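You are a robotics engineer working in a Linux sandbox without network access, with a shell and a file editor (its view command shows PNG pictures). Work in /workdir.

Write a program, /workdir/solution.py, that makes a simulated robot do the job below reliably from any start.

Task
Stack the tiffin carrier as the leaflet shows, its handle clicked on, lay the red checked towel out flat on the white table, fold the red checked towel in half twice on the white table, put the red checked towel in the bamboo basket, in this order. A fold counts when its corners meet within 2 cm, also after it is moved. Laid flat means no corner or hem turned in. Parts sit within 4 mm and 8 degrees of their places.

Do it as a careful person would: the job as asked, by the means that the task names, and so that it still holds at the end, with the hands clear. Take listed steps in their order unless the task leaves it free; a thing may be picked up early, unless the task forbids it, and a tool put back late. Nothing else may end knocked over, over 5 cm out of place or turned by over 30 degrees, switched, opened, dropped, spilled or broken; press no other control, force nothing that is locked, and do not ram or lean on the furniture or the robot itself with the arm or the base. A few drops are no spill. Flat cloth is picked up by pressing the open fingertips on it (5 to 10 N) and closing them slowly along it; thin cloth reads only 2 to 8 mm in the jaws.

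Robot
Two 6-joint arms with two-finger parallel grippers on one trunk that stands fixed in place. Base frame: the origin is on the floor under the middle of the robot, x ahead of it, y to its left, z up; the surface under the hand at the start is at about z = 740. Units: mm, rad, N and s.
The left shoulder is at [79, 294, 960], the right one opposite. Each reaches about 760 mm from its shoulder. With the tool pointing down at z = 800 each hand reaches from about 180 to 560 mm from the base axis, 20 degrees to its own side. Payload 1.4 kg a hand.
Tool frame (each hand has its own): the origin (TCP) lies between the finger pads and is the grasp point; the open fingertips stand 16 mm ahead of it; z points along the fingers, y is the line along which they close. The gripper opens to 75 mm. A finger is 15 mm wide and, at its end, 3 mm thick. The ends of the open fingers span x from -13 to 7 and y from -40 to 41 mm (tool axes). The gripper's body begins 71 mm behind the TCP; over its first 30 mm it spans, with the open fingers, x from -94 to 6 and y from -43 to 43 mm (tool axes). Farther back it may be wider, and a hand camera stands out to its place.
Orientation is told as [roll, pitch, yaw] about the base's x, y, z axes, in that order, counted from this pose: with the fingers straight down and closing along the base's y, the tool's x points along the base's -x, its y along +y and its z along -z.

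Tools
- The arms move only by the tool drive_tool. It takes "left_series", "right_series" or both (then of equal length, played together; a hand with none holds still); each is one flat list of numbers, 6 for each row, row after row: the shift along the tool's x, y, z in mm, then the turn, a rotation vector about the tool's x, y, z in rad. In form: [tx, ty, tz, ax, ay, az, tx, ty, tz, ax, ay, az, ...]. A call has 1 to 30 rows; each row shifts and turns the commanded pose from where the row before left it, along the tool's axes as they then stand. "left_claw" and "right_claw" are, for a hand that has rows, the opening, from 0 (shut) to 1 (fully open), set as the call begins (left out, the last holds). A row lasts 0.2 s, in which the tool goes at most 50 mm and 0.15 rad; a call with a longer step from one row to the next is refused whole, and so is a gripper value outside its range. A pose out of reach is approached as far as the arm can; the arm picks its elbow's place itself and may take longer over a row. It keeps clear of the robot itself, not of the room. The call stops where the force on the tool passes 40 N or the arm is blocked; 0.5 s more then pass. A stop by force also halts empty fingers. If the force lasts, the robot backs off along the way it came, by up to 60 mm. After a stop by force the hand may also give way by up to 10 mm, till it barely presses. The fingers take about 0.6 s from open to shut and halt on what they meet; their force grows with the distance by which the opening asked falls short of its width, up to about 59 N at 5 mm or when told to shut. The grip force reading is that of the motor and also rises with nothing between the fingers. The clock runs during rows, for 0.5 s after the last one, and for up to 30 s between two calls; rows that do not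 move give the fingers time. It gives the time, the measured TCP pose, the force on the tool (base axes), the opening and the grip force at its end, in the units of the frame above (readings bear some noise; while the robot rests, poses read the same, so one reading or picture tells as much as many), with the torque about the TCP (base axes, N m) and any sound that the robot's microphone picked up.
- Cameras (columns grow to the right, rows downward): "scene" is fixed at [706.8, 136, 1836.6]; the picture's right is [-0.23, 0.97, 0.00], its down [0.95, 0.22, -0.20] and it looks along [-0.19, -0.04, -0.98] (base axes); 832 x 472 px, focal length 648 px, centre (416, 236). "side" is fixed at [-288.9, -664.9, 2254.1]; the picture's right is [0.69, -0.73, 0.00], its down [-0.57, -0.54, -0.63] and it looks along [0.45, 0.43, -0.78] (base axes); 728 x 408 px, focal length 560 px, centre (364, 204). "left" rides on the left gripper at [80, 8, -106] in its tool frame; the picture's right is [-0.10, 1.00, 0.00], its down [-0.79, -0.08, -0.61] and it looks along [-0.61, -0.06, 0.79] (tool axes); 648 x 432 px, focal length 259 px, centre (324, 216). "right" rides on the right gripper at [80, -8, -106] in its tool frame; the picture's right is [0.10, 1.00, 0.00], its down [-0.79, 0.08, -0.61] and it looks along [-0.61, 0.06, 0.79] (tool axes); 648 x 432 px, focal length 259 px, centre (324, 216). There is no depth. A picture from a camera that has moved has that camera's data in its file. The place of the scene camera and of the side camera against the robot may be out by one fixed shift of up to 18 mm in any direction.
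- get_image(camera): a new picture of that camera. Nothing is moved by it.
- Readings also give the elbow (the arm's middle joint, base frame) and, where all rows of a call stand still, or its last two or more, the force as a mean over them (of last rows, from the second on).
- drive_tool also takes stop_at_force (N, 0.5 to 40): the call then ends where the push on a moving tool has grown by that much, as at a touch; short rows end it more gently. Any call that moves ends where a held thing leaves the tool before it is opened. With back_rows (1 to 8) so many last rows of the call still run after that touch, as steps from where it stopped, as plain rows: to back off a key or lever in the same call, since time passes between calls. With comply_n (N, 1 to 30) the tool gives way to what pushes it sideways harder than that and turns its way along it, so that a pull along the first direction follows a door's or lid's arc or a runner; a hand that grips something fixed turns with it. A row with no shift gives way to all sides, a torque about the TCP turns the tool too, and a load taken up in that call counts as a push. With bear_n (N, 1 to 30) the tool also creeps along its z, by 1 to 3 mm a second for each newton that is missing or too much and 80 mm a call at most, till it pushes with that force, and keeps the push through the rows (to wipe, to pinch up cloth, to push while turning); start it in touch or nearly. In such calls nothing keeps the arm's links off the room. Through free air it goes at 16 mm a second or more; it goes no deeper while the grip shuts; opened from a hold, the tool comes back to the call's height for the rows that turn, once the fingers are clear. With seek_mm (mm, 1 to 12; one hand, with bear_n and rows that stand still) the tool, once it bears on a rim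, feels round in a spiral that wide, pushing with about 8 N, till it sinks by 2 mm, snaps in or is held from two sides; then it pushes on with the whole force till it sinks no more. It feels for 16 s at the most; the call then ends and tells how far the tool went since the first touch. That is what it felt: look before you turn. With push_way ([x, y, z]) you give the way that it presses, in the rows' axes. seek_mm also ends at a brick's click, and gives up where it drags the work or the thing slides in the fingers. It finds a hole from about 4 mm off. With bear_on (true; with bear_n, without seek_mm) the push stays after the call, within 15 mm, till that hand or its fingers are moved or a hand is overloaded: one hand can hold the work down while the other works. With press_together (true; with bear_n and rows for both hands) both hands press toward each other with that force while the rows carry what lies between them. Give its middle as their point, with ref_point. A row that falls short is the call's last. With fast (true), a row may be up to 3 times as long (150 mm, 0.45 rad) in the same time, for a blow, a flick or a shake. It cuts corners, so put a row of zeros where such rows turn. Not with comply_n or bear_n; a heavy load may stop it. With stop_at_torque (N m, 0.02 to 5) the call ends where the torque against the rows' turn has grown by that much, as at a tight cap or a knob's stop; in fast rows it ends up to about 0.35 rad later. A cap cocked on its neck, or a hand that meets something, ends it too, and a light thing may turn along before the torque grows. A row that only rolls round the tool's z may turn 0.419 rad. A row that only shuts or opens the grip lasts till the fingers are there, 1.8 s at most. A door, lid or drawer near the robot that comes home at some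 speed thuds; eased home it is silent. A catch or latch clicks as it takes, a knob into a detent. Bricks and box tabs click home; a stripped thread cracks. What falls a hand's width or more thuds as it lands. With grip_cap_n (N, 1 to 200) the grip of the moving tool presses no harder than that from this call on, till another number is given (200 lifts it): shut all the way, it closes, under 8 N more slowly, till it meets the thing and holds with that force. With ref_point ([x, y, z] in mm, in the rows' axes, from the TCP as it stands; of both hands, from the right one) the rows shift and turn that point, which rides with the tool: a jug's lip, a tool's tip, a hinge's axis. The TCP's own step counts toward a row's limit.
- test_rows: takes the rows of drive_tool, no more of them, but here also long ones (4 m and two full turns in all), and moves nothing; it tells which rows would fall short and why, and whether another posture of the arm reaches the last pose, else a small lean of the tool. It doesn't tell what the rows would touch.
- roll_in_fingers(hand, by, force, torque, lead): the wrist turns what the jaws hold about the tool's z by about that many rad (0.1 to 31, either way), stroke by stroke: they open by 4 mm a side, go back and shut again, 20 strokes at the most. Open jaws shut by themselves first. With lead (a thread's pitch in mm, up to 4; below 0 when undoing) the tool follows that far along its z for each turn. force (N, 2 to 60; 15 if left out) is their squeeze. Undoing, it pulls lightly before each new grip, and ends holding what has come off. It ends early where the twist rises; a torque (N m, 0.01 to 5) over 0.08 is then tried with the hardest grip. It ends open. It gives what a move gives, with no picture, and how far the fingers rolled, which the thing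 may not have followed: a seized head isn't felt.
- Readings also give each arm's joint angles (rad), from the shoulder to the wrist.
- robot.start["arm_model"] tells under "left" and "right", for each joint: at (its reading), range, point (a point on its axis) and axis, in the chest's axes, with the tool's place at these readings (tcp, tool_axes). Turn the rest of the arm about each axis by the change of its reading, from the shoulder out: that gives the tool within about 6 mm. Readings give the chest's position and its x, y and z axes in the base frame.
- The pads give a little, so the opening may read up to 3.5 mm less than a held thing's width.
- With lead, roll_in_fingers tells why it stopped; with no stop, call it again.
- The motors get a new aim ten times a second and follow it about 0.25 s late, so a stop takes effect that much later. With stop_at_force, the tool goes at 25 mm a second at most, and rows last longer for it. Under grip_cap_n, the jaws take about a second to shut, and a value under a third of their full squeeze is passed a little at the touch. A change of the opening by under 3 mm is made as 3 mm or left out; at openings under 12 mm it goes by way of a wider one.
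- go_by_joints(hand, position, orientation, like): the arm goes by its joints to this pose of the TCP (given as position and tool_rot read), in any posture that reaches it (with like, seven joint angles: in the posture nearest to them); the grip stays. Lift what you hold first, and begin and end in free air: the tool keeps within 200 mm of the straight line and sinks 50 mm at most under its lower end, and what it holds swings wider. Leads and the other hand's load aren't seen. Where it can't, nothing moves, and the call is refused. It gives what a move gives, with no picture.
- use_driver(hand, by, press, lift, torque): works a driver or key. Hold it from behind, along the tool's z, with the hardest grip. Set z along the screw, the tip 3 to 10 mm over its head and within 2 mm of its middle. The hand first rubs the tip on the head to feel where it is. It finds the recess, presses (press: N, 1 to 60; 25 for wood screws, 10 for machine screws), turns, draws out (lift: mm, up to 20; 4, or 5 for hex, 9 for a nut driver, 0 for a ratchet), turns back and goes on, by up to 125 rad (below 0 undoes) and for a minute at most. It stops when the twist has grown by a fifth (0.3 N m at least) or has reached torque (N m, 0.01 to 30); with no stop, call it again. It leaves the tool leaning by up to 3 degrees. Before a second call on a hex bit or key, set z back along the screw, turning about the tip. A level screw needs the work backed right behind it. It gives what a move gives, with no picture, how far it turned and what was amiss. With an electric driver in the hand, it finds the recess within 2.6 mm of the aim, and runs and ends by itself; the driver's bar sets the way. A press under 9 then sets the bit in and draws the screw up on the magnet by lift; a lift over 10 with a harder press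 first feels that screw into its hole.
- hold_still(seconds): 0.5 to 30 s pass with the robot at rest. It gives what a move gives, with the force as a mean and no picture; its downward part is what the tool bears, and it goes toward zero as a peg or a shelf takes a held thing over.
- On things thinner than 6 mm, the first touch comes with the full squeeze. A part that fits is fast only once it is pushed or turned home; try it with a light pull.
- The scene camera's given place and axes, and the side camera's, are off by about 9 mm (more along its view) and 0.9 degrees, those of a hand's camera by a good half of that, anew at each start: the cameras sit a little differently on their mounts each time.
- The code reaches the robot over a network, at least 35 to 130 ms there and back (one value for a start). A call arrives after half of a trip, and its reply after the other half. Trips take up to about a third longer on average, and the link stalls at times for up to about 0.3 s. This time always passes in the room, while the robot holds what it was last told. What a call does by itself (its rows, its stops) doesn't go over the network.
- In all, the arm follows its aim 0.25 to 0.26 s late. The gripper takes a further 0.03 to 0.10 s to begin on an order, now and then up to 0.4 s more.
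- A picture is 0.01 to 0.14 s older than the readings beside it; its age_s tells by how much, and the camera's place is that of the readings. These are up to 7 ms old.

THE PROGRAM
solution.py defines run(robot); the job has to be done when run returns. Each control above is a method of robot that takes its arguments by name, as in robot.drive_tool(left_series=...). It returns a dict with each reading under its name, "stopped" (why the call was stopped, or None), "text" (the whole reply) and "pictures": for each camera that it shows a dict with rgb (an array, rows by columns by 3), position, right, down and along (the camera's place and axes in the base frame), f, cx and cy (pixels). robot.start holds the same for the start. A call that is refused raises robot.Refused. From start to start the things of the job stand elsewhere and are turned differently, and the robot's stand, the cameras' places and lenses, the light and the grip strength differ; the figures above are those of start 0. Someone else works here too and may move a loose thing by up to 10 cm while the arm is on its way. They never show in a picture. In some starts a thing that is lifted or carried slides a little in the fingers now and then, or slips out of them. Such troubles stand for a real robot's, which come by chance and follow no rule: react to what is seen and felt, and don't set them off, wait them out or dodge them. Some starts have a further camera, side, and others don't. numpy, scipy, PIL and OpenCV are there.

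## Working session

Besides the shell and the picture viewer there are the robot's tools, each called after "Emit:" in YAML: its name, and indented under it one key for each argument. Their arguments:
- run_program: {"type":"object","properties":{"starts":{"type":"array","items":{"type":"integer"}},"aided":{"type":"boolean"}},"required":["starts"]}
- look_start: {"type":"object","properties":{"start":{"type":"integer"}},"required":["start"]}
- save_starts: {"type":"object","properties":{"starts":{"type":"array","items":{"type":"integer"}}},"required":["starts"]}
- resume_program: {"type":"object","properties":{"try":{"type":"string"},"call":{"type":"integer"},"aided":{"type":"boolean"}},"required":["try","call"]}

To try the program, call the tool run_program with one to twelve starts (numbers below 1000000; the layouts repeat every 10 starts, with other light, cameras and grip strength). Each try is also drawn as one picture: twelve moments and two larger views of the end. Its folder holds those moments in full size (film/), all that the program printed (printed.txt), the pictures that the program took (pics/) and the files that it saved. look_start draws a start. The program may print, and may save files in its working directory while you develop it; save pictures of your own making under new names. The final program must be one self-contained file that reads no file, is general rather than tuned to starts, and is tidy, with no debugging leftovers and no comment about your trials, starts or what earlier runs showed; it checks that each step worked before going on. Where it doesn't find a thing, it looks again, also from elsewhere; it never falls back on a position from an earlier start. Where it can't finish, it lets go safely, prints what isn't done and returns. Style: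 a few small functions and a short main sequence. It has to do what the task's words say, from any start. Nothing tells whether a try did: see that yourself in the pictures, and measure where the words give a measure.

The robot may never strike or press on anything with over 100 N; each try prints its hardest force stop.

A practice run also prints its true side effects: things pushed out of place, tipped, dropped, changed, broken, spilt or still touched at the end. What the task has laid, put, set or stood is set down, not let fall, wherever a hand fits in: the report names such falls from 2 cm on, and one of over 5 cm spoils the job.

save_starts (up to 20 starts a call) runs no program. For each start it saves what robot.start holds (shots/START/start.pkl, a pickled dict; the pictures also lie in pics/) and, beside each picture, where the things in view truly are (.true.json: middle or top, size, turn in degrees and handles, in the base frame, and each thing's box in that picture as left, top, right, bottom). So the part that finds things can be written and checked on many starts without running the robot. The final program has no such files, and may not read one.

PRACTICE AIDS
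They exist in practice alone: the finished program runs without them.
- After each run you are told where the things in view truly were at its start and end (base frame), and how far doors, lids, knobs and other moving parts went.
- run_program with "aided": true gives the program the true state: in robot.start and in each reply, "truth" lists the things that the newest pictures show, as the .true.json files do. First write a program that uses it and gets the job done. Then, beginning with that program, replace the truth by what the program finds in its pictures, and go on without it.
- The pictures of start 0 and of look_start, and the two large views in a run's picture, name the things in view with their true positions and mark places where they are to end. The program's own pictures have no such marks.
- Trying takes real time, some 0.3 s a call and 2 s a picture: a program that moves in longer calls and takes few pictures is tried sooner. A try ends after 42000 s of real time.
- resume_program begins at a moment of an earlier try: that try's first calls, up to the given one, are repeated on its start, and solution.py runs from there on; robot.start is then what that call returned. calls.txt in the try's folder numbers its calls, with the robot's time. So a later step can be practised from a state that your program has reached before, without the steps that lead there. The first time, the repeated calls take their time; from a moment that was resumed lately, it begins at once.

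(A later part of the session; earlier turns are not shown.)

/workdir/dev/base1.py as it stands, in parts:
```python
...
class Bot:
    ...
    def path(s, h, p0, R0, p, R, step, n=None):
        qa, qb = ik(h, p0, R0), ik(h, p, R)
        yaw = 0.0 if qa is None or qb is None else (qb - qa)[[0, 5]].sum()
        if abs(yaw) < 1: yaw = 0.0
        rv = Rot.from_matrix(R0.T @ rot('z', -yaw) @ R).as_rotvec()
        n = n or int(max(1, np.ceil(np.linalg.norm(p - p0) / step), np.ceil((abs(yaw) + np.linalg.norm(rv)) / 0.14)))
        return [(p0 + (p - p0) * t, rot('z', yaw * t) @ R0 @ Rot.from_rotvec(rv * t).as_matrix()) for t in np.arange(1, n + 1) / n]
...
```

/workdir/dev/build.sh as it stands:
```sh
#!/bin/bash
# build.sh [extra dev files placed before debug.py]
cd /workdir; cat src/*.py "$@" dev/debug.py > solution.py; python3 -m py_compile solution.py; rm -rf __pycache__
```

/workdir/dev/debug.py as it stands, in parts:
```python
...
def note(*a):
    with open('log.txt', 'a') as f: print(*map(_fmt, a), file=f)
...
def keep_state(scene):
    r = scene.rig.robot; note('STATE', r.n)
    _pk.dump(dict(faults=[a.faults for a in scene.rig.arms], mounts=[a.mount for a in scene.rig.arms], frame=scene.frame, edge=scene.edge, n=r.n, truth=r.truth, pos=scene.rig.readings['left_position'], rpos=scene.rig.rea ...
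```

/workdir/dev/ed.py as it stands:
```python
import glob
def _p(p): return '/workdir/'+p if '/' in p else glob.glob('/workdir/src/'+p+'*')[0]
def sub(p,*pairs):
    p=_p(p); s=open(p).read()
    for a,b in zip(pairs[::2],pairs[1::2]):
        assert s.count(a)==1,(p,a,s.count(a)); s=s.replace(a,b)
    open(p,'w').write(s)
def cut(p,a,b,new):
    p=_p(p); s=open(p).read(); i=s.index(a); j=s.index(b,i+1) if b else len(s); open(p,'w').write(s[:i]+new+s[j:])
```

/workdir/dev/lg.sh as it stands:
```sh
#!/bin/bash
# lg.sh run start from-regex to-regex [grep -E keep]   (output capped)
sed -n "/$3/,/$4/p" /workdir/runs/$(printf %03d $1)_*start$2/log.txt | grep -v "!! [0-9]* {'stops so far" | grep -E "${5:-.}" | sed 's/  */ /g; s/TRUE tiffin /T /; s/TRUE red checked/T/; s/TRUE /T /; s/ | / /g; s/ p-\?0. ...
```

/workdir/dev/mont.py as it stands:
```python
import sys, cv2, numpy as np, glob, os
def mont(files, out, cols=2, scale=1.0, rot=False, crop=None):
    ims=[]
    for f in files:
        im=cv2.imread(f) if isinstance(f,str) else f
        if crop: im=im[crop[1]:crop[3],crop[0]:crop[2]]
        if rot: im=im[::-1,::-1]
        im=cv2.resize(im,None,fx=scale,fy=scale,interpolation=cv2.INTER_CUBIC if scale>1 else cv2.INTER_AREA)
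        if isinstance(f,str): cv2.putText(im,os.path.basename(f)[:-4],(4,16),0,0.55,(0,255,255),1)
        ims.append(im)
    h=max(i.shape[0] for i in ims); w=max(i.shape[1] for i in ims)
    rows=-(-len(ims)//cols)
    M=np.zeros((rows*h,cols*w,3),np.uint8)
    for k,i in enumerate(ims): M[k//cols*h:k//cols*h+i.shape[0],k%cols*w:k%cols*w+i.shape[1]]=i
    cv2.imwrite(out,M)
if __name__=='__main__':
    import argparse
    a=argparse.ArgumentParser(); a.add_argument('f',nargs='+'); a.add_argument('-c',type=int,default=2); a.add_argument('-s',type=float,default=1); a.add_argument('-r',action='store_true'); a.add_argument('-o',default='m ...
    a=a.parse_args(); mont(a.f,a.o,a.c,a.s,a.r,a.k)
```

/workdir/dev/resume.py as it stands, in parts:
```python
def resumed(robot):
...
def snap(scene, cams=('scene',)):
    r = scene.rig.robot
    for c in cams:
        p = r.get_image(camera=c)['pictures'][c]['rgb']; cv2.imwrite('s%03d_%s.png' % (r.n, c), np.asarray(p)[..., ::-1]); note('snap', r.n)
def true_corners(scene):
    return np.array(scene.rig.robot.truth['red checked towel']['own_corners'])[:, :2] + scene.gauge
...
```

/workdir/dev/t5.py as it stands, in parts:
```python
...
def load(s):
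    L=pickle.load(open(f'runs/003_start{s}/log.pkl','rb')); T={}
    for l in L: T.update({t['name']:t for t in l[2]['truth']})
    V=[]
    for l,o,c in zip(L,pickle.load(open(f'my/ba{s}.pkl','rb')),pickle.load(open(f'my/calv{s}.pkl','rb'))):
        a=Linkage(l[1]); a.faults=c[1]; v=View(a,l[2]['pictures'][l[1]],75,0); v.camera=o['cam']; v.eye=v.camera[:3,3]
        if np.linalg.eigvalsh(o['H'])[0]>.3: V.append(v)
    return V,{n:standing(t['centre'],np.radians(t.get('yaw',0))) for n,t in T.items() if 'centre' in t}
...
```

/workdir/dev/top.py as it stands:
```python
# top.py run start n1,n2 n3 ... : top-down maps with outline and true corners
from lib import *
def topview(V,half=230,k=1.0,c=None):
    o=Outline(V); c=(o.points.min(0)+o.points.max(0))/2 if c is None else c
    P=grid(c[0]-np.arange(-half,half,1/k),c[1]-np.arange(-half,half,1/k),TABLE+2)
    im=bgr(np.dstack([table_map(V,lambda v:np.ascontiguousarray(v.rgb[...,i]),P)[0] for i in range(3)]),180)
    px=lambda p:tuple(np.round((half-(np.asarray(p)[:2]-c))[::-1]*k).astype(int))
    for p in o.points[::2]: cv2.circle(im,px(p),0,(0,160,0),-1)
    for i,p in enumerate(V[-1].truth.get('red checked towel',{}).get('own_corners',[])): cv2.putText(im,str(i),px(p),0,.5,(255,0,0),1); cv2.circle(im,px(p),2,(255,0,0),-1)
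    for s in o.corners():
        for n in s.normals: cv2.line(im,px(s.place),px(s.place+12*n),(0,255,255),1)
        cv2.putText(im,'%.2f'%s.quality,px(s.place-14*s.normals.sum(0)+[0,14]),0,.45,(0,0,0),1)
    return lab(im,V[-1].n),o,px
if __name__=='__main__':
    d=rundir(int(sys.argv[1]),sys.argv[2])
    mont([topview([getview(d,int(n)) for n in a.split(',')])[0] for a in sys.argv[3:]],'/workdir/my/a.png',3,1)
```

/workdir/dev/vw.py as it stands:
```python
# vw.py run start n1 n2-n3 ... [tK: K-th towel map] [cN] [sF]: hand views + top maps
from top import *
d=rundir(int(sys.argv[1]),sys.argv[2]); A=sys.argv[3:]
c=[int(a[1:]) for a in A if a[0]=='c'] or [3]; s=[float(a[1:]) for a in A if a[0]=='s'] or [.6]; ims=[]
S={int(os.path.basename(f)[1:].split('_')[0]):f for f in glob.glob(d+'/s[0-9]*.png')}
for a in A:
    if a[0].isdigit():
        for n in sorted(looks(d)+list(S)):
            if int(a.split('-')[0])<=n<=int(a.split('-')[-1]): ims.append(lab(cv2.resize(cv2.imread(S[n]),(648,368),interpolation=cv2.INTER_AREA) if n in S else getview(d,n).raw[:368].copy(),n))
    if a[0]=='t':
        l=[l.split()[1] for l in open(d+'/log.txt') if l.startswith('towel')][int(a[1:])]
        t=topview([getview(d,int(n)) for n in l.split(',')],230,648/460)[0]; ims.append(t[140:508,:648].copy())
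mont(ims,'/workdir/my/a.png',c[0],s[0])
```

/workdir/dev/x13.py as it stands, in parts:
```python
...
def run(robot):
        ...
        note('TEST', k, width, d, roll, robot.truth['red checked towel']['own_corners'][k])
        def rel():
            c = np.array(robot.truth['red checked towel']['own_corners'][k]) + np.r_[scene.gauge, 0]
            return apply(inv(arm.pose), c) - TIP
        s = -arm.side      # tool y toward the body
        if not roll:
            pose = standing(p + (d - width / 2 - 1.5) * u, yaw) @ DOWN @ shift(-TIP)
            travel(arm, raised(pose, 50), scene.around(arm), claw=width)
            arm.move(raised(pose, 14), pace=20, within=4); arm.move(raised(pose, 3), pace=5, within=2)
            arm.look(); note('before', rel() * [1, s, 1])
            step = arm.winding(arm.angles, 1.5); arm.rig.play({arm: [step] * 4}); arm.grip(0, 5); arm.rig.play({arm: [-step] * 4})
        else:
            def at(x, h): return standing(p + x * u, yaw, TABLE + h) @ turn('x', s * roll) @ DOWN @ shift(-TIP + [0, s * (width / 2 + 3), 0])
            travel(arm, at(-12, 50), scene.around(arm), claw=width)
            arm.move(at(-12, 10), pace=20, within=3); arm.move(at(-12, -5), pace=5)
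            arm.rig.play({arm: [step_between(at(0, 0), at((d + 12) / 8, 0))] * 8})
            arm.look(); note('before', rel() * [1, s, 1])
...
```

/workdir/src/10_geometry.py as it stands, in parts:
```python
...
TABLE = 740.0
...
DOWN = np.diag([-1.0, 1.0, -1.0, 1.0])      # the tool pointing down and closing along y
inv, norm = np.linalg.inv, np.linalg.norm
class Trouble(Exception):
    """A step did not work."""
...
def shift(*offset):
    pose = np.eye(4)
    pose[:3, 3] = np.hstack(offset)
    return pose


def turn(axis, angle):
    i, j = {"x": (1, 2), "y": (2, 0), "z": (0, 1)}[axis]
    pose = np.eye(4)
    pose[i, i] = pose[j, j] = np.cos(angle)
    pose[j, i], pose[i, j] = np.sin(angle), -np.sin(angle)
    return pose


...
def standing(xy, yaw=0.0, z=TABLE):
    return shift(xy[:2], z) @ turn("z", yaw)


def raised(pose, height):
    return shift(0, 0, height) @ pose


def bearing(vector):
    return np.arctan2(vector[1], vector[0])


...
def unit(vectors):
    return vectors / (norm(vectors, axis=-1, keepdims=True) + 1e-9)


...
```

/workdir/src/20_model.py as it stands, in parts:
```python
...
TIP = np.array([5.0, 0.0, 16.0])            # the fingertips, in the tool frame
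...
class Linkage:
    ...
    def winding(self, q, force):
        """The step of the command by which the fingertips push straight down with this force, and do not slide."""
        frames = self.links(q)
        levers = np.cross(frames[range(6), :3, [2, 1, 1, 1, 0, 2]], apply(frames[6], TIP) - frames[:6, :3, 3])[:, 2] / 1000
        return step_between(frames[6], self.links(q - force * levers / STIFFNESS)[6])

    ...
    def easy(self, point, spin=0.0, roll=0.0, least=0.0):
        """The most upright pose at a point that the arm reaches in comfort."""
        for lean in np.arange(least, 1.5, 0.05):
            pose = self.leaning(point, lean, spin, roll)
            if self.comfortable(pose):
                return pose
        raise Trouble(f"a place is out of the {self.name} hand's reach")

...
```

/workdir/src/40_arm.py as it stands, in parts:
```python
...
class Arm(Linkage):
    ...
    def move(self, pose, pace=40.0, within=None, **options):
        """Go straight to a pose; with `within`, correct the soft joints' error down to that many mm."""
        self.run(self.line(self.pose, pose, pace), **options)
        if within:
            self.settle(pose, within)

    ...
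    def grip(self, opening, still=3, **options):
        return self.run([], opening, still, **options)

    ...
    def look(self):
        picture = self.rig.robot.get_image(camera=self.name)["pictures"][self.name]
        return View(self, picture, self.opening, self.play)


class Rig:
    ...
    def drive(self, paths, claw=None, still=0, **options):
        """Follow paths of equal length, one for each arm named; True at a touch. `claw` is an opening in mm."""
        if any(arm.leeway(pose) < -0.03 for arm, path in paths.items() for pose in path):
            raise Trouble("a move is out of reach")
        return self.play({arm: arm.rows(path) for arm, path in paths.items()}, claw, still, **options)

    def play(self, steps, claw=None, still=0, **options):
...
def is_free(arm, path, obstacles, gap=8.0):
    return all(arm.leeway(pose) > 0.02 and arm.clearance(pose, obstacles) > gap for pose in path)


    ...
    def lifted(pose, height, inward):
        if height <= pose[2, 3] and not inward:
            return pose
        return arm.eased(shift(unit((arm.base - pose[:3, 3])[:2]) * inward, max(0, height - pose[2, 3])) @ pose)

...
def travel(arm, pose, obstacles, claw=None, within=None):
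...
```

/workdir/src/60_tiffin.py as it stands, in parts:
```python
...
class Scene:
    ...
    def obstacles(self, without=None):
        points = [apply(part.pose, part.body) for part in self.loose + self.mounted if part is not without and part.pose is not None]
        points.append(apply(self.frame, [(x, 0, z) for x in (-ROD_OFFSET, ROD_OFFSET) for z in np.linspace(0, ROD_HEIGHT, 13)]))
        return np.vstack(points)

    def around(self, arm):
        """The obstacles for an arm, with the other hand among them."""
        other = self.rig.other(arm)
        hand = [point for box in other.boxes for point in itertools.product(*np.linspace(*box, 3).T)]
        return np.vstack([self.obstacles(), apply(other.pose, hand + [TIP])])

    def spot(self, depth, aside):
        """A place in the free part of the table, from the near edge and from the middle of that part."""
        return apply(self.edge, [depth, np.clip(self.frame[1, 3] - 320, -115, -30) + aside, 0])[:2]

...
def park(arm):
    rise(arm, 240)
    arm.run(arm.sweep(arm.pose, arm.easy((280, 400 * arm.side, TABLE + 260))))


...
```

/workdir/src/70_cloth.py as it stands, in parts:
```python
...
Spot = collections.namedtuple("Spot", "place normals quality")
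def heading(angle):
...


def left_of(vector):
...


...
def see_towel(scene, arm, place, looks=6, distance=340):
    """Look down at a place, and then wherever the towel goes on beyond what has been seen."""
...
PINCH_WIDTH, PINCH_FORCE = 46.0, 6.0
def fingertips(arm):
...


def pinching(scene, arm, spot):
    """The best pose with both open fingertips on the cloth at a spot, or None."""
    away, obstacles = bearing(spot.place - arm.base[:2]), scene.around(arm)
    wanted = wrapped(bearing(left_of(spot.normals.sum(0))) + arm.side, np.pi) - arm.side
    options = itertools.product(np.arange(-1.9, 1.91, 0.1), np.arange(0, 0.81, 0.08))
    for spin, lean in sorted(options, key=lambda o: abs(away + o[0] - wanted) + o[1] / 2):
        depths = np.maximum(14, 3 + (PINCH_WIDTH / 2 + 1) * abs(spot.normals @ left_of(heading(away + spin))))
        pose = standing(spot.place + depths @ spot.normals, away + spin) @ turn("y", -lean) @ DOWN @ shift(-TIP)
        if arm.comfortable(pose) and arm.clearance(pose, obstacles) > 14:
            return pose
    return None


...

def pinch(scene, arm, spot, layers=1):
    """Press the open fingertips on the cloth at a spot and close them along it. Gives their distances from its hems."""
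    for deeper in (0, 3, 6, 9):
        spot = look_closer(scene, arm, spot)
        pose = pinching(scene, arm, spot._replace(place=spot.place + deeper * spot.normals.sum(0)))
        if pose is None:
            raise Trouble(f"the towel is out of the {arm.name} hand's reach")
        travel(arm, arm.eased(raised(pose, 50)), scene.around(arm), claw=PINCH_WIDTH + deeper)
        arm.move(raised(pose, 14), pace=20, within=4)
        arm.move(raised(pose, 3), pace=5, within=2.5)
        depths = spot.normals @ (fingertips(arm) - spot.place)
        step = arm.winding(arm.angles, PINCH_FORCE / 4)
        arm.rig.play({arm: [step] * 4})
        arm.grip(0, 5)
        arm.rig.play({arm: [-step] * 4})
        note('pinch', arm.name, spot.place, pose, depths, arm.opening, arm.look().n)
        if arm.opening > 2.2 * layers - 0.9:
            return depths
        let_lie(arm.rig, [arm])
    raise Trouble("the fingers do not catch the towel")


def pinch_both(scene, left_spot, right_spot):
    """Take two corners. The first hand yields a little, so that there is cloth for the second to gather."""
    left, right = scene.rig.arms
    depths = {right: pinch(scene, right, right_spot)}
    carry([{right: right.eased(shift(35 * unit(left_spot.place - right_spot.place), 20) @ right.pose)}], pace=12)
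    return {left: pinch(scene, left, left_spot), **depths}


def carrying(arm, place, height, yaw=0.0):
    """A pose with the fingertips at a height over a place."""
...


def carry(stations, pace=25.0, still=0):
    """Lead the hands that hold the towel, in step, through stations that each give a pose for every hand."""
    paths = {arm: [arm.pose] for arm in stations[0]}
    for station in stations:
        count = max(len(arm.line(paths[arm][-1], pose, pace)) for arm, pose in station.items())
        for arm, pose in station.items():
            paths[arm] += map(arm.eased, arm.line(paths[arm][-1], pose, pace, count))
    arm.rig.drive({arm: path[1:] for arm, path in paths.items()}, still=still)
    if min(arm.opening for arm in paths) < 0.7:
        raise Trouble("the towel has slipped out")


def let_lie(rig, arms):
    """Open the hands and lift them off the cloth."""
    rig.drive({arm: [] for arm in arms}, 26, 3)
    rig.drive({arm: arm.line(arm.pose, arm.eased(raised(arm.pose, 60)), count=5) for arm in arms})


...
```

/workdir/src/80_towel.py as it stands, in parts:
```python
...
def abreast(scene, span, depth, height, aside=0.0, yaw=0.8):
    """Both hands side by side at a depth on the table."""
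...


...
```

View /workdir/my/a.png

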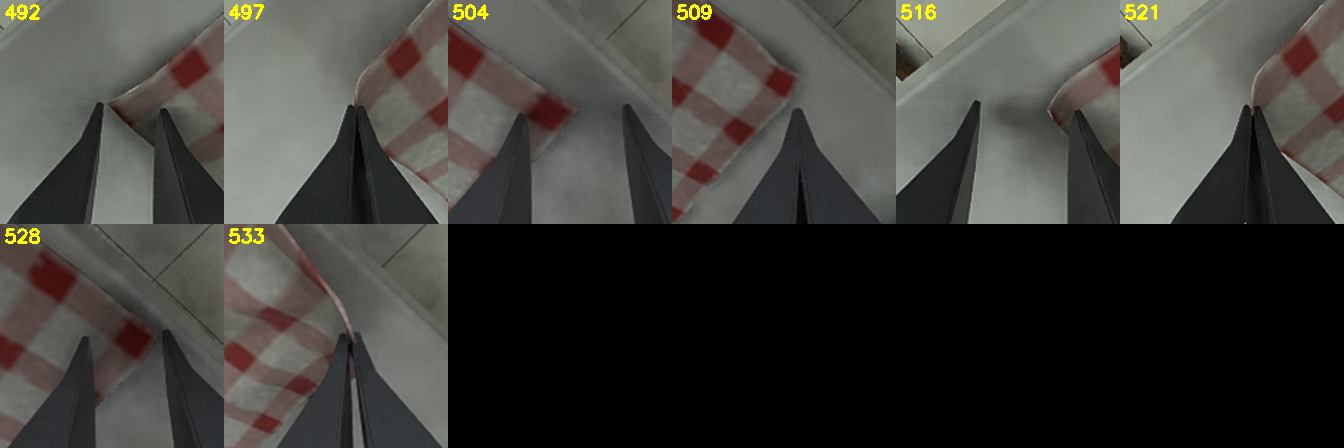

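```bash
cd /workdir/dev
python3 - <<'E'
from ed import *
sub('70_cloth', 'def pinching(scene, arm, spot):', 'def pinching(scene, arm, spot, width=PINCH_WIDTH):',
 'arm.base[:2]), scene.around(arm)\n', 'arm.base[:2]), scene.obstacles()\n',
 'np.maximum(14, 3 + (PINCH_WIDTH / 2 + 1) * abs(spot.normals @ left_of(heading(away + spin))))', '(width - 26) / 4 + width / 2 * np.maximum(abs(spot.normals @ left_of(heading(away + spin))), 0.45)',
 'def pinch(scene, arm, spot, layers=1):', 'def pinch(scene, arm, spot, width=PINCH_WIDTH, layers=1):',
 '''(0, 3, 6, 9):''', '''(0, 5, 11, 18):''',
 'spot._replace(place=spot.place + deeper * spot.normals.sum(0)))', 'spot, width + deeper)',
 'claw=PINCH_WIDTH + deeper', 'claw=width + deeper',
 'pace=5, within=2.5)', 'pace=5, within=2)',
 '2.2 * layers - 0.9', '2.2 * layers - 1.6',
 'right, right_spot)}', 'right, right_spot, 29)}', 'left, left_spot), **', 'left, left_spot, 29), **', '35 * unit(left_spot', '25 * unit(left_spot',
 '< 0.7:\n        raise Trouble("the towel has slipped', '< 0.4:\n        raise Trouble("the towel has slipped',
 'for arm in arms}, 26, 3)', 'for arm in arms}, 20, 3)')
E
cat > x14.py <<'E'
CALL = 486
def true_spots(scene):
    C = true_corners(scene); mid = C.mean(0); out = []
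    for p in sorted(C, key=lambda p: (bearing(p - mid) + np.pi / 2) % (2 * np.pi)):
        a = bearing(mid - p); out.append(Spot(p, np.array([heading(a - np.pi / 4), heading(a + np.pi / 4)]), 0.8))
    return out
def look_closer(scene, arm, spot):
    C = true_corners(scene); return spot._replace(place=C[norm(C - spot.place, axis=1).argmin()])
def run(robot):
    scene = resumed(robot); left, right = arms = scene.rig.arms
    park(left)
    far_right, far_left, *near = true_spots(scene)
    pinch_both(scene, far_left, far_right); keep_state(scene)
    near = {arm: look_closer(scene, arm, s) for arm, s in zip(arms, near)}
    goal = lambda arm: near[arm].place + 22 * near[arm].normals.sum(0) + [8, 0]
    start = {arm: (fingertips(arm), arm.angles[[0, 5]].sum()) for arm in arms}
    for part, h in ((0.12, 40), (0.3, 60), (0.5, 60), (0.7, 50), (0.85, 35), (1, 17)):
        st = {}
        for arm in arms:
            p = start[arm][0] + part * (goal(arm) - start[arm][0]); yaw = min(1, 1.5 * part) * (-arm.side * 1.8 - start[arm][1]) + start[arm][1]
            st[arm] = arm.easy(np.r_[p, TABLE + h], yaw - bearing(p - arm.base[:2]), least=0.6) @ shift(-TIP)
        carry([st], pace=15)
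        right.look()
    left.look()
    let_lie(scene.rig, arms)
    for arm in arms: arm.look()
    park(left); o = see_towel(scene, right, scene.spot(120, 0)); keep_state(scene)
E
./build.sh dev/resume.py dev/x14.py
```

```text
(no output)
```

Emit:
resume_program:
  try: "026_start29"
  call: 486
  aided: true

```text
start 29: the program ran to its end; ended at 682 s after 45 calls; force stops 0; side effects: none; picture: runs/030_start29/film.png
truly, at the start (base frame, mm): tiffin frame middle [420.0, 250.0, 831.0], turned -90.0 degrees; rice tier middle [441.0, -83.0, 766.0], turned 21.0 degrees; rendang tier middle [404.0, 87.0, 766.0], turned 93.0 degrees; green bean tier middle [560.0, 250.0, 766.0], turned -90.0 degrees; tiffin lid middle [610.0, -94.0, 753.0], turned -95.0 degrees; tiffin handle middle [571.0, 71.0, 749.0], turned -92.0 degrees; red checked towel middle [569.0, -303.0, 762.0], its own corners [[670.0, -248.0, 750.0], [600.0, -325.0, 741.0], [478.0, -380.0, 741.0], [575.0, -252.0, 776.0]], 21% lying open; white table top [737.0, 240.0, 740.0], turned -90.0 degrees; towel basket top [465.0, 463.0, 744.0], turned -88.0 degrees; bamboo basket middle [465.0, 463.0, 757.0], turned -88.0 degrees
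truly, at the end (base frame, mm): tiffin frame middle [387.0, 246.0, 831.0], turned -145.0 degrees; rice tier middle [388.0, 246.0, 770.0], turned -145.0 degrees; rendang tier middle [387.0, 246.0, 816.0], turned -146.0 degrees; green bean tier middle [388.0, 247.0, 862.0], turned -146.0 degrees; tiffin lid middle [390.0, 246.0, 895.0], turned -138.0 degrees; tiffin handle middle [387.0, 246.0, 923.0], turned -145.0 degrees; red checked towel middle [436.0, -82.0, 743.0], its own corners [[352.0, 79.0, 741.0], [410.0, 69.0, 745.0], [437.0, -234.0, 767.0], [373.0, -250.0, 742.0]], 46% lying open; white table top [737.0, 240.0, 740.0], turned -90.0 degrees; towel basket top [465.0, 463.0, 744.0], turned -88.0 degrees; bamboo basket middle [465.0, 463.0, 757.0], turned -88.0 degrees
```

```bash
cd /workdir/dev; ./lg.sh 30 29 resumed STATE pinch; CAP=3000 ./lg.sh 30 29 "STATE" "real" | sed 's/ F \[.*//' | head -48; n=$(grep STATE ../runs/030*/log.txt | head -1 | cut -d' ' -f2); python3 vw.py 30 29 $n-$((n+18)) t-1 s0.6 c4
```

```text
pinch right [690.6,-228.4] <673.8 -223.5 754.7 y46.6 p-45.8 r0.0> [10.7,10.4] 1.80 495
pinch left [679.6,86.6] <663.2 80.4 754.7 y-41.9 p-45.8 r0.0> [9.7,11.3] 2.70 506
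STATE 506
 . 507 l t658 n5 <635.5 76.4 768.8 y-52.4 p-29.7 r16.6>
 . 507 r t658 n5 <645.2 -193.7 780.9 y56.8 p-25.4 r-24.0>
 T towel ([[354,83,741],[631,83,761],[643,-194,778],[377,-252,745]],0.87,793)
 T towel ([[354,83,741],[632,83,762],[643,-194,778],[377,-252,745]],0.87,793)
 look 508 right
 . 509 l t659 n4 <587.7 69.7 802.1 y-71.7 p-24.4 r24.8>
 . 509 r t659 n4 <597.0 -202.5 800.4 y73.4 p-17.0 r-30.4>
 T towel ([[354,83,741],[587,76,797],[595,-203,798],[377,-252,745]],0.72,816)
 T towel ([[354,83,741],[587,76,797],[594,-203,798],[377,-252,745]],0.72,816)
 look 510 right
 . 511 l t661 n4 <532.2 66.8 800.7 y-91.1 p-16.6 r30.7>
 . 511 r t661 n4 <544.5 -208.2 800.7 y89.6 p-7.6 r-33.6>
 T towel ([[354,83,741],[534,72,795],[542,-208,798],[377,-252,745]],0.61,816)
 look 512 right
 . 513 l t662 n4 <477.7 61.8 792.8 y-106.6 p-9.7 r34.1>
 . 513 r t662 n4 <489.4 -212.8 789.9 y103.3 p0.8 r-34.4>
 T towel ([[354,83,741],[480,63,788],[486,-211,787],[377,-252,745]],0.56,810)
 T towel ([[354,83,741],[480,63,788],[486,-212,787],[377,-252,745]],0.56,810)
 look 514 right
 . 515 l t664 n4 <445.8 55.3 792.1 y-109.0 p-10.1 r36.8>
 . 515 r t664 n4 <451.3 -222.3 775.9 y103.5 p1.1 r-34.8>
 T frame ([407,249,831],-103,0)
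 T rice tier ([407,249,770],-103,0)
 T rendang tier ([407,248,816],-104,0)
 T green bean tier ([407,249,862],-104,0)
 T lid ([409,250,895],-96,0)
 T handle ([407,249,923],-103,0)
 T towel ([[354,83,741],[449,56,789],[448,-219,773],[377,-252,745]],0.5,810)
 look 516 right
 . 517 l t665 n5 <410.7 50.6 787.5 y-110.5 p-9.6 r38.6>
 . 517 r t665 n5 <413.1 -226.2 759.7 y102.8 p0.5 r-34.9>
 T frame ([400,239,831],-127,0)
 T rice tier ([400,239,770],-127,0)
 T rendang tier ([399,238,816],-128,0)
 T green bean tier ([399,239,864],-128,2)
 T lid ([401,237,898],-121,2)
 T handle ([400,239,923],-127,0)
 T towel ([[354,83,741],[416,52,786],[409,-223,757],[373,-251,745]],0.46,806)
 look 518 right
 look 519
 . 520 l t667 n3 <410.5 52.1 787.3 y-110.2 p-9.4 r38.8>
 . 520 r t667 n3 <411.6 -229.9 759.7 y102.3 p1.4 r-34.7>
 T frame ([399,239,831],-129,0)
 T rice tier ([400,239,770],-129,0)
 T rendang tier ([398,238,816],-129,0)
 T green bean tier ([399,239,863],-130,2)
 T lid ([401,237,897],-122,2)
```

View /workdir/my/a.png

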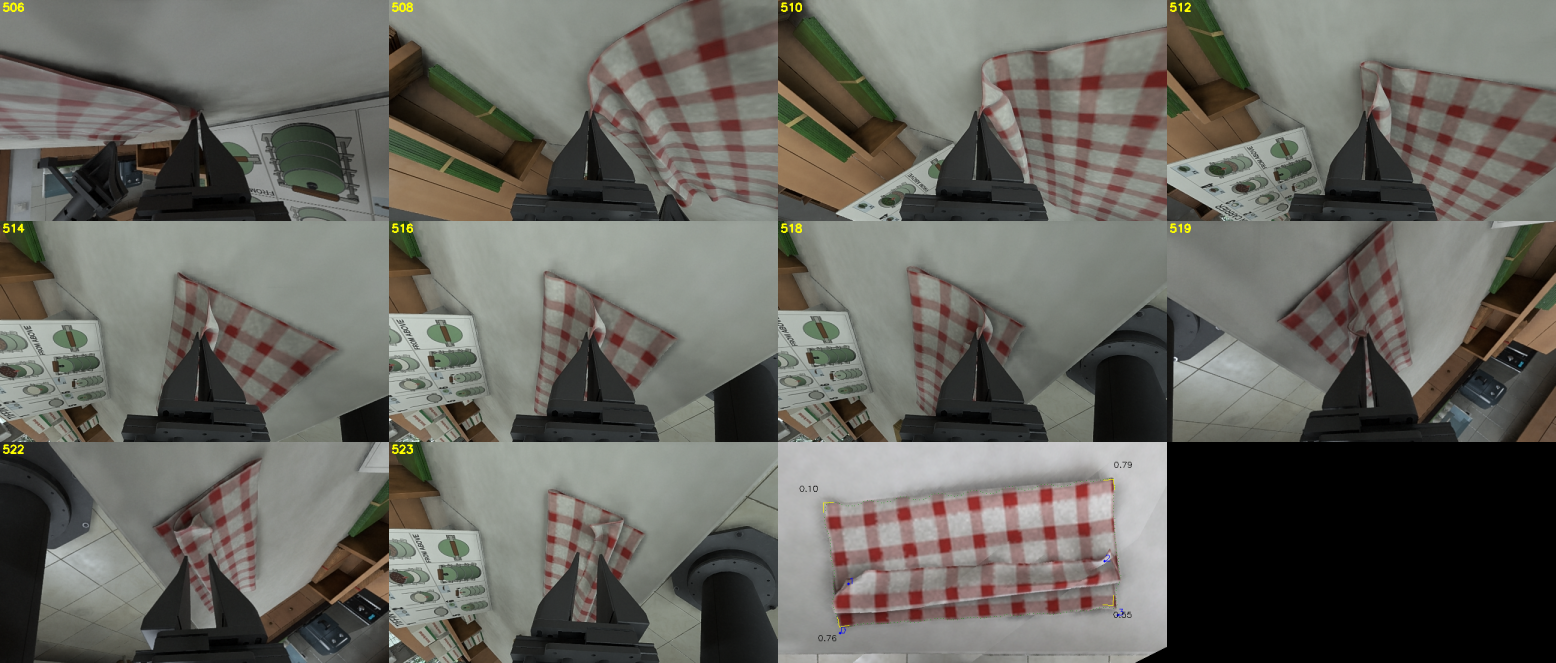

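```bash
cd /workdir/dev
python3 - <<'E'
from ed import *
sub('70_cloth', 'def pinching(scene, arm, spot, width=PINCH_WIDTH):', 'def pinching(scene, arm, spot, width=PINCH_WIDTH, ridge=None):',
 'bearing(left_of(spot.normals.sum(0)))', 'bearing(left_of(spot.normals.sum(0)) if ridge is None else ridge)',
 'width=PINCH_WIDTH, layers=1):', 'width=PINCH_WIDTH, ridge=None, layers=1):', 'spot, width + deeper)', 'spot, width + deeper, ridge)',
 'def carry(stations,', 'def carry(scene, stations,',
 '''    arm.rig.drive({arm: path[1:]''', '''    for arm, path in paths.items():
        if not is_free(arm, path[1:], scene.obstacles(), 2):
            raise Trouble(f"the {arm.name} hand finds no free way")
    scene.rig.drive({arm: path[1:]''')
import re
for f in ('70_cloth','80_towel'):
    p='/workdir/src/%s.py'%f; s=open(p).read(); open(p,'w').write(re.sub(r'(?<!def )\bcarry\(','carry(scene, ',s))
E
python3 - <<'E'
from lib import *
F=[]
for s in range(10):
    T={t['name']:t for f in glob.glob(f'/workdir/shots/{s}/**/*.true.json',recursive=True) for t in (lambda j: j if isinstance(j,list) else j.get('things',j))(json.load(open(f)))}
    print(s,[(k[:8],T[k].get('centre') or T[k].get('top'),T[k].get('yaw')) for k in ('tiffin frame','bamboo basket','red checked towel') if k in T], T.get('white table',{}).get('top'),T.get('white table',{}).get('size'))
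E
```

```text
0 [('tiffin f', [387.0, 261.0, 831.0], 100.0), ('bamboo b', [535.0, 496.0, 757.0], -93.0), ('red chec', [499.0, -306.0, 760.0], None)] [737.0, 240.0, 740.0] [1900.0, 814.0]
1 [('tiffin f', [420.0, 300.0, 831.0], -90.0), ('bamboo b', [497.0, 543.0, 757.0], -96.0), ('red chec', [536.0, -263.0, 761.0], None)] [737.0, 290.0, 740.0] [1900.0, 814.0]
2 [('tiffin f', [428.0, 251.0, 831.0], -90.0), ('bamboo b', [486.0, 472.0, 757.0], -81.0), ('red chec', [528.0, -257.0, 761.0], None)] [737.0, 240.0, 740.0] [1900.0, 814.0]
3 [('tiffin f', [406.0, 300.0, 831.0], -87.0), ('bamboo b', [479.0, 548.0, 757.0], -77.0), ('red chec', [473.0, -262.0, 759.0], None)] [737.0, 290.0, 740.0] [1900.0, 814.0]
4 [('tiffin f', [370.0, 300.0, 831.0], -90.0), ('bamboo b', [441.0, 542.0, 757.0], -107.0), ('red chec', [442.0, -256.0, 762.0], None)] [687.0, 290.0, 740.0] [1900.0, 814.0]
5 [('tiffin f', [416.0, 352.0, 831.0], -90.0), ('bamboo b', [479.0, 593.0, 757.0], -92.0), ('red chec', [466.0, -245.0, 760.0], None)] [737.0, 340.0, 740.0] [1900.0, 814.0]
6 [('tiffin f', [326.0, 352.0, 831.0], -95.0), ('bamboo b', [391.0, 596.0, 757.0], -109.0), ('red chec', [387.0, -244.0, 758.0], None)] [637.0, 340.0, 740.0] [1900.0, 814.0]
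7 [('tiffin f', [398.0, 264.0, 831.0], 178.0), ('bamboo b', [452.0, 534.0, 757.0], -92.0), ('red chec', [567.0, -236.0, 762.0], None)] [737.0, 290.0, 740.0] [1900.0, 814.0]
8 [('tiffin f', [420.0, 350.0, 831.0], -90.0), ('red chec', [498.0, -240.0, 765.0], None)] [737.0, 340.0, 740.0] [1900.0, 814.0]
9 [('tiffin f', [420.0, 250.0, 831.0], -90.0), ('bamboo b', [465.0, 463.0, 757.0], -88.0), ('red chec', [569.0, -303.0, 762.0], None)] [737.0, 240.0, 740.0] [1900.0, 814.0]
```

```bash
cd /workdir/dev; cat > x15.py <<'E'
CALL = 486
def look_closer(scene, arm, spot): return spot
def run(robot):
    scene = resumed(robot); left, right = arms = scene.rig.arms
    park(left)
    for arm, (a, b) in ((right, (2, 3)), (left, (0, 1))):
        arm.look(); C = true_corners(scene); p = (C[a] + C[b]) / 2; n = unit(C.mean(0) - p)
        pinch(scene, arm, Spot(p, n[None], 0), 44, n)
    span = norm(fingertips(left) - fingertips(right)); note('span', span)
    keep_state(scene)
    carry(scene, [lifted(arms, 60), abreast(scene, span, 170, 200, -20, 1.3)], still=3); snap(scene); right.look()
    carry(scene, [abreast(scene, span, 10, 180, -20, 1.3)], still=2); snap(scene)
    carry(scene, [abreast(scene, span, 100, 80, -20, 1.3), abreast(scene, span, 160, 25, -20, 1.3), abreast(scene, span, 190, 8, -20, 1.3)], pace=15); right.look(); left.look()
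    let_lie(scene.rig, arms); right.look(); left.look()
    park(left); o = see_towel(scene, right, scene.spot(120, 0)); keep_state(scene)
    p = (o.points.min(0) + o.points.max(0)) / 2
    pose = pinching(scene, right, Spot(p - [0, 36], np.array([[0., 1]]), 0), 56); note(p, pose); arm = right
    travel(arm, raised(pose, 50), scene.around(arm), claw=56)
    arm.move(raised(pose, 14), pace=20, within=4); arm.move(raised(pose, 5), pace=5, within=2)
    step = arm.winding(arm.angles, 1.7); arm.rig.play({arm: [step] * 4}); arm.grip(0, 5); arm.rig.play({arm: [-step] * 4}); arm.look(); keep_state(scene)
    carry(scene, [lifted([arm], 80)]); snap(scene); arm.look()
    carry(scene, [lifted([arm], 190)], still=3); snap(scene); arm.look()
    q = fingertips(arm)
    carry(scene, [{arm: carrying(arm, q + [0, -d], h)} for d, h in ((20, 150), (100, 70), (160, 25), (190, 12))], pace=15); arm.look()
    let_lie(scene.rig, [arm]); arm.look()
    o = see_towel(scene, right, q - [0, 120]); keep_state(scene)
E
./build.sh dev/resume.py dev/x15.py
```

```text
(no output)
```

Emit:
resume_program:
  try: "026_start29"
  call: 486
  aided: true

```text
start 29: the program ran to its end; ended at 707 s after 63 calls; force stops 0; side effects: none; picture: runs/031_start29/film.png
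truly, at the start (base frame, mm): tiffin frame middle [420.0, 250.0, 831.0], turned -90.0 degrees; rice tier middle [441.0, -83.0, 766.0], turned 21.0 degrees; rendang tier middle [404.0, 87.0, 766.0], turned 93.0 degrees; green bean tier middle [560.0, 250.0, 766.0], turned -90.0 degrees; tiffin lid middle [610.0, -94.0, 753.0], turned -95.0 degrees; tiffin handle middle [571.0, 71.0, 749.0], turned -92.0 degrees; red checked towel middle [569.0, -303.0, 762.0], its own corners [[670.0, -248.0, 750.0], [600.0, -325.0, 741.0], [478.0, -380.0, 741.0], [575.0, -252.0, 776.0]], 21% lying open; white table top [737.0, 240.0, 740.0], turned -90.0 degrees; towel basket top [465.0, 463.0, 744.0], turned -88.0 degrees; bamboo basket middle [465.0, 463.0, 757.0], turned -88.0 degrees
truly, at the end (base frame, mm): tiffin frame middle [419.0, 250.0, 831.0], turned -90.0 degrees; rice tier middle [419.0, 250.0, 770.0], turned -90.0 degrees; rendang tier middle [418.0, 249.0, 816.0], turned -91.0 degrees; green bean tier middle [418.0, 251.0, 862.0], turned -90.0 degrees; tiffin lid middle [420.0, 251.0, 895.0], turned -82.0 degrees; tiffin handle middle [419.0, 250.0, 923.0], turned -90.0 degrees; red checked towel middle [462.0, -165.0, 753.0], its own corners [[399.0, -108.0, 759.0], [518.0, -52.0, 741.0], [490.0, -203.0, 741.0], [387.0, -145.0, 741.0]], 29% lying open; white table top [737.0, 240.0, 740.0], turned -90.0 degrees; towel basket top [465.0, 463.0, 744.0], turned -88.0 degrees; bamboo basket middle [465.0, 463.0, 757.0], turned -88.0 degrees
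```

```bash
cd /workdir/dev; CAP=3500 ./lg.sh 31 29 "resumed" "real" "^[a-zA-Z<]|TRUE|!!" | sed 's/ F \[.*//'; python3 vw.py 31 29 487-560 s0.48 c5
```

```text
resumed 255 <423.6 250.6 y89.0> <326.0 0.0 y-0.0> [4.6,0.6]
 T towel ([[346,81,741],[675,87,758],[686,-229,744],[365,-252,745]],0.98,758)
 T towel ([[346,77,741],[675,82,758],[672,-239,745],[381,-258,741]],0.94,758)
pinch right [530.1,-239.9] <529.1 -220.5 756.0 y93.2> [14.4] 2.10 496
 T towel ([[387,94,741],[634,91,758],[671,-229,743],[375,-239,741]],0.85,761)
 T towel ([[387,94,741],[634,91,758],[671,-229,743],[375,-239,741]],0.85,762)
 T towel ([[387,94,741],[634,91,758],[671,-229,744],[375,-239,741]],0.85,762)
pinch left [515.1,80.1] <515.8 63.4 756.6 y-88.8 p-9.2 r0.0> [15.4] 2.70 505
span 291.79
STATE 505
 T towel ([[481,92,797],[529,66,789],[504,-242,787],[492,-243,784]],0.1,950)
 T towel ([[483,92,797],[527,69,788],[504,-243,787],[492,-243,784]],0.1,950)
snap 507
 T towel ([[487,92,798],[523,70,788],[506,-242,788],[493,-243,784]],0.1,950)
 T towel ([[343,92,799],[366,67,778],[349,-245,774],[335,-242,770]],0.12,942)
 T towel ([[336,93,798],[363,66,778],[345,-246,773],[334,-242,770]],0.12,942)
snap 510
 T towel ([[381,90,741],[398,46,741],[375,-249,747],[365,-244,749]],0.46,771)
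 T towel ([[381,90,741],[398,46,741],[376,-249,747],[365,-244,749]],0.46,771)
 T towel ([[380,90,741],[398,47,741],[375,-249,747],[365,-244,748]],0.48,774)
 T towel ([[379,90,741],[398,47,741],[375,-249,747],[365,-244,748]],0.51,760)
towel 521,523,525 ([378.2,-246.8] 0.76) ([389.7,93.9] 0.74) ([535.8,93.3] 0.09) ([529.3,-247.4] 0.00)
STATE 525
 T towel ([[382,76,741],[400,42,741],[379,-246,747],[373,-232,747]],0.46,775)
 T towel ([[382,77,741],[400,42,741],[379,-246,747],[373,-232,747]],0.47,774)
STATE 532
 T towel ([[365,40,743],[400,41,741],[385,-249,747],[372,-207,747]],0.43,829)
 T towel ([[365,40,743],[400,41,741],[385,-249,747],[373,-207,747]],0.43,829)
snap 534
 T towel ([[365,40,743],[400,41,741],[385,-249,747],[372,-207,747]],0.43,829)
 T towel ([[415,-86,762],[476,-15,741],[481,-176,747],[404,-111,763]],0.17,946)
 T towel ([[415,-86,762],[476,-15,741],[481,-176,747],[404,-111,763]],0.16,946)
snap 537
 T towel ([[415,-86,762],[476,-15,741],[481,-176,747],[404,-111,763]],0.17,946)
 T towel ([[398,-110,760],[518,-52,741],[490,-203,741],[387,-145,741]],0.28,793)
 T towel ([[399,-108,759],[518,-52,741],[490,-203,741],[387,-145,741]],0.29,793)
towel 545,547,549 ([380.0,-275.4] 0.54) ([565.4,-110.5] 0.01) ([551.8,-38.0] 0.01) ([393.4,-94.3] 0.00)
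STATE 549
real 309.47
```

View /workdir/my/a.png

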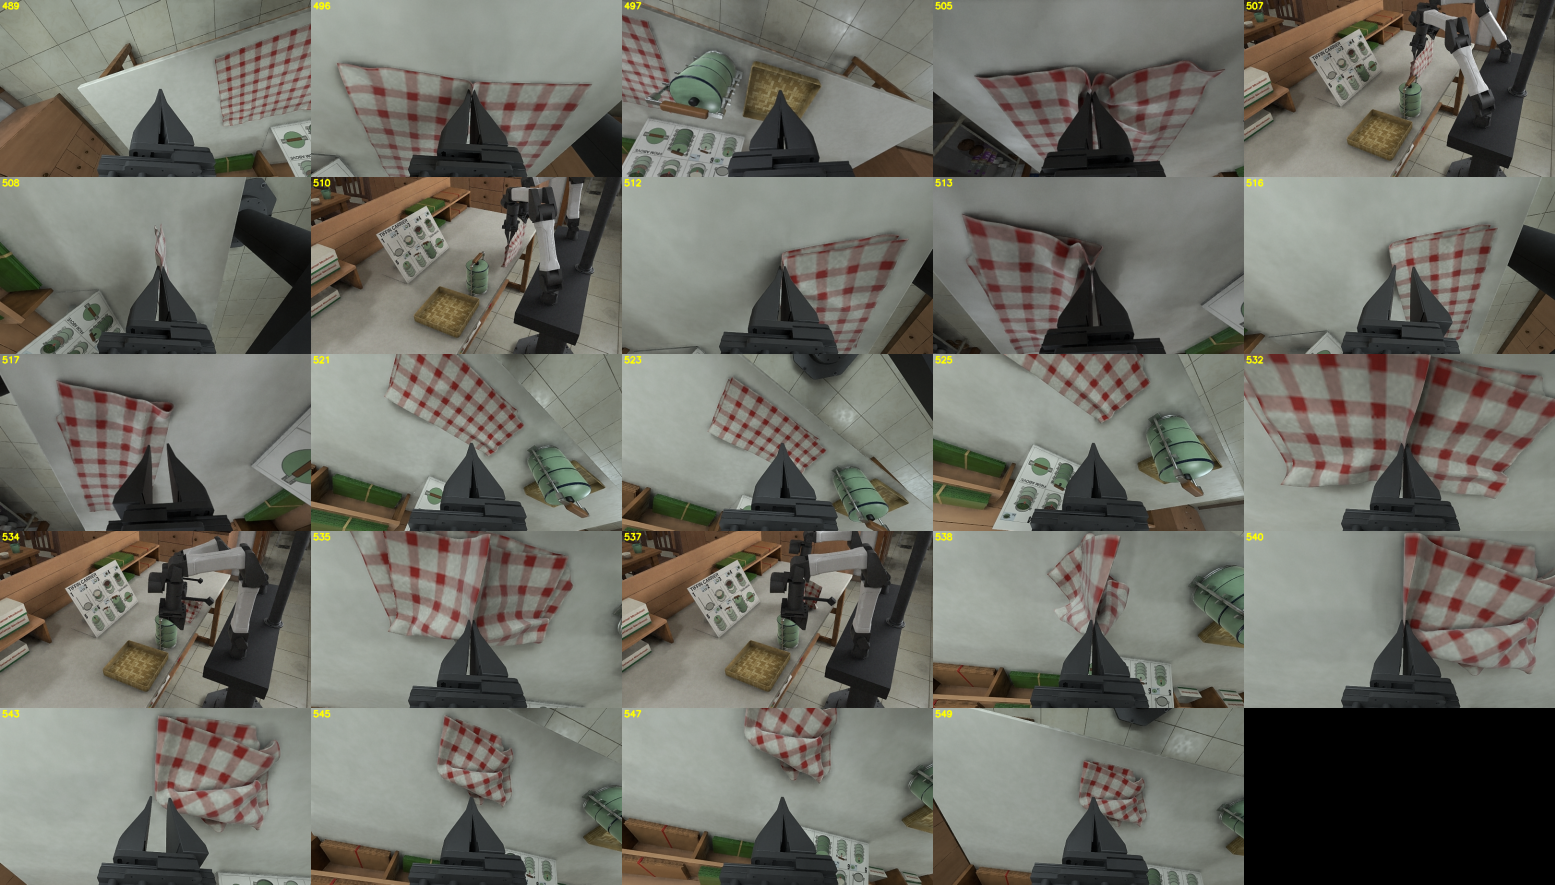

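```bash
cd /workdir/dev; CAP=2000 ./lg.sh 31 29 "STATE 525" "snap 537" "^ +\.|^\[" | sed 's/ F \[.*\]//'; python3 vw.py 31 29 t0 532 535 538 s0.9 c2
```

```text
[458.2,-76.5] <463.2 -76.8 756.0 y2.3>
 . 526 r t680 n7 <460.2 -73.7 791.6 y3.1 p-0.4 r-0.3> op 56.40
 . 527 r t681 n2 <458.2 -76.3 753.9 y2.2 p-0.2 r0.2> op 56.40
 . 528 r t682 n2 <457.4 -77.1 745.6 y2.2> op 56.40
 . 529 r t684 n4 <456.9 -77.4 740.6 y2.2 p0.4 r-0.2> op 56.40
 . 530 r t690 n5 <457.5 -76.1 740.7 y2.1 p0.4 r0.2> op 2.40
 . 531 r t692 n4 <457.9 -75.4 743.5 y2.1 p0.5 r0.3> op 2.40
 . 533 r t693 n4 <455.6 -78.9 812.7 y4.3 p0.7 r-0.4> op 2.40
 . 536 r t696 n8 <455.6 -79.6 929.1 y7.7 p-7.3 r2.5> op 2.40
```

View /workdir/my/a.png

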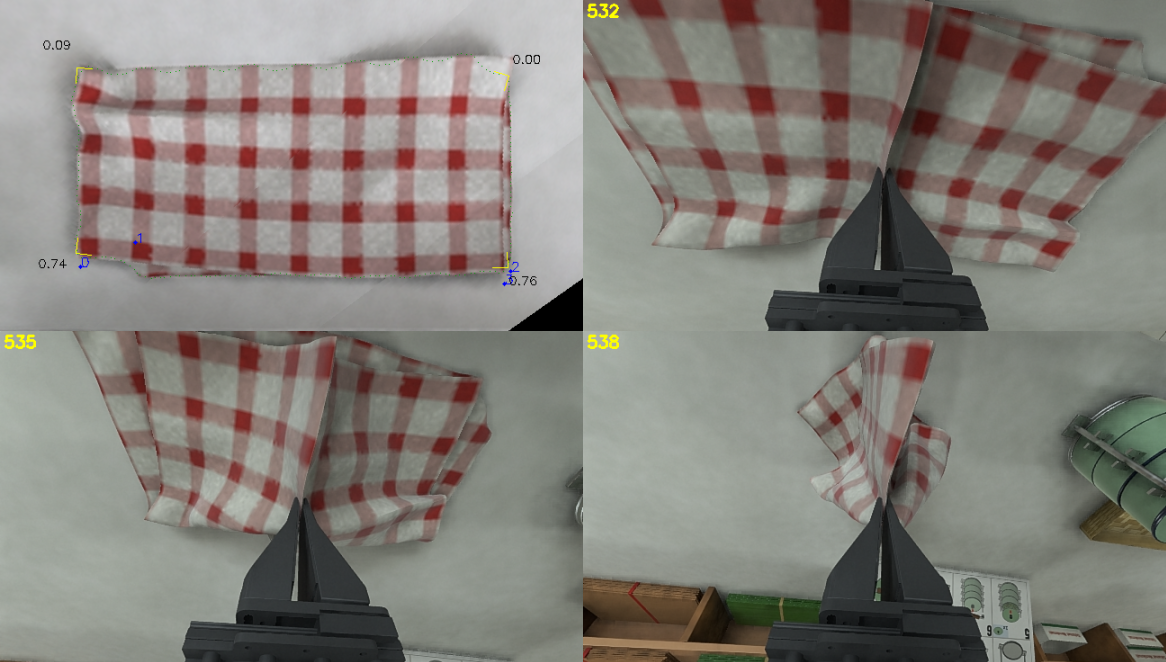

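```bash
cd /workdir/dev
cat > x16.py <<'E'
def run(robot):
    scene = resumed(robot); left, right = arms = scene.rig.arms; arm = right
    def at(x, h): return standing((x, -77), 0.0, TABLE + h) @ turn('y', -0.25) @ DOWN @ shift(-TIP)
    travel(arm, at(515, 50), scene.around(arm), claw=72)
    arm.move(at(515, 14), pace=20, within=4); arm.move(at(515, 5), pace=5, within=2); arm.look()
    step = arm.winding(arm.angles, 1.7); arm.rig.play({arm: [step] * 4}); arm.grip(0, 2); arm.rig.play({arm: [-step] * 4}); arm.look()
    arm.move(at(515, 22), pace=8); arm.look(); keep_state(scene)
    arm.grip(46, 1); arm.look()
    arm.move(at(458, 22), pace=12); arm.move(at(458, 6), pace=6, within=2); arm.look()
    arm.grip(0, 2); arm.look(); keep_state(scene)
    carry(scene, [lifted([arm], 90)]); arm.look()
    carry(scene, [lifted([arm], 190)], still=3); arm.look()
    q = fingertips(arm)
    carry(scene, [{arm: carrying(arm, q + [0, -d], h)} for d, h in ((20, 150), (100, 70), (160, 25), (190, 12))], pace=15); arm.look()
    let_lie(scene.rig, [arm]); arm.look()
    o = see_towel(scene, right, q - [0, 120], looks=1); keep_state(scene)
E
./build.sh dev/resume.py dev/x16.py
```

```text
(no output)
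```

Emit:
resume_program:
  try: "031_start29"
  call: 525
  aided: true

```text
start 29: the program ran to its end; ended at 712 s after 30 calls; force stops 0; side effects: none; picture: runs/032_start29/film.png
truly, at the start (base frame, mm): tiffin frame middle [420.0, 250.0, 831.0], turned -90.0 degrees; rice tier middle [441.0, -83.0, 766.0], turned 21.0 degrees; rendang tier middle [404.0, 87.0, 766.0], turned 93.0 degrees; green bean tier middle [560.0, 250.0, 766.0], turned -90.0 degrees; tiffin lid middle [610.0, -94.0, 753.0], turned -95.0 degrees; tiffin handle middle [571.0, 71.0, 749.0], turned -92.0 degrees; red checked towel middle [569.0, -303.0, 762.0], its own corners [[670.0, -248.0, 750.0], [600.0, -325.0, 741.0], [478.0, -380.0, 741.0], [575.0, -252.0, 776.0]], 21% lying open; white table top [737.0, 240.0, 740.0], turned -90.0 degrees; towel basket top [465.0, 463.0, 744.0], turned -88.0 degrees; bamboo basket middle [465.0, 463.0, 757.0], turned -88.0 degrees
truly, at the end (base frame, mm): tiffin frame middle [419.0, 250.0, 831.0], turned -90.0 degrees; rice tier middle [419.0, 250.0, 770.0], turned -90.0 degrees; rendang tier middle [418.0, 249.0, 816.0], turned -91.0 degrees; green bean tier middle [418.0, 251.0, 862.0], turned -90.0 degrees; tiffin lid middle [420.0, 251.0, 895.0], turned -82.0 degrees; tiffin handle middle [419.0, 250.0, 923.0], turned -90.0 degrees; red checked towel middle [455.0, -221.0, 750.0], its own corners [[369.0, -136.0, 745.0], [384.0, -185.0, 741.0], [418.0, -125.0, 745.0], [410.0, -186.0, 741.0]], 26% lying open; white table top [737.0, 240.0, 740.0], turned -90.0 degrees; towel basket top [465.0, 463.0, 744.0], turned -88.0 degrees; bamboo basket middle [465.0, 463.0, 757.0], turned -88.0 degrees
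```

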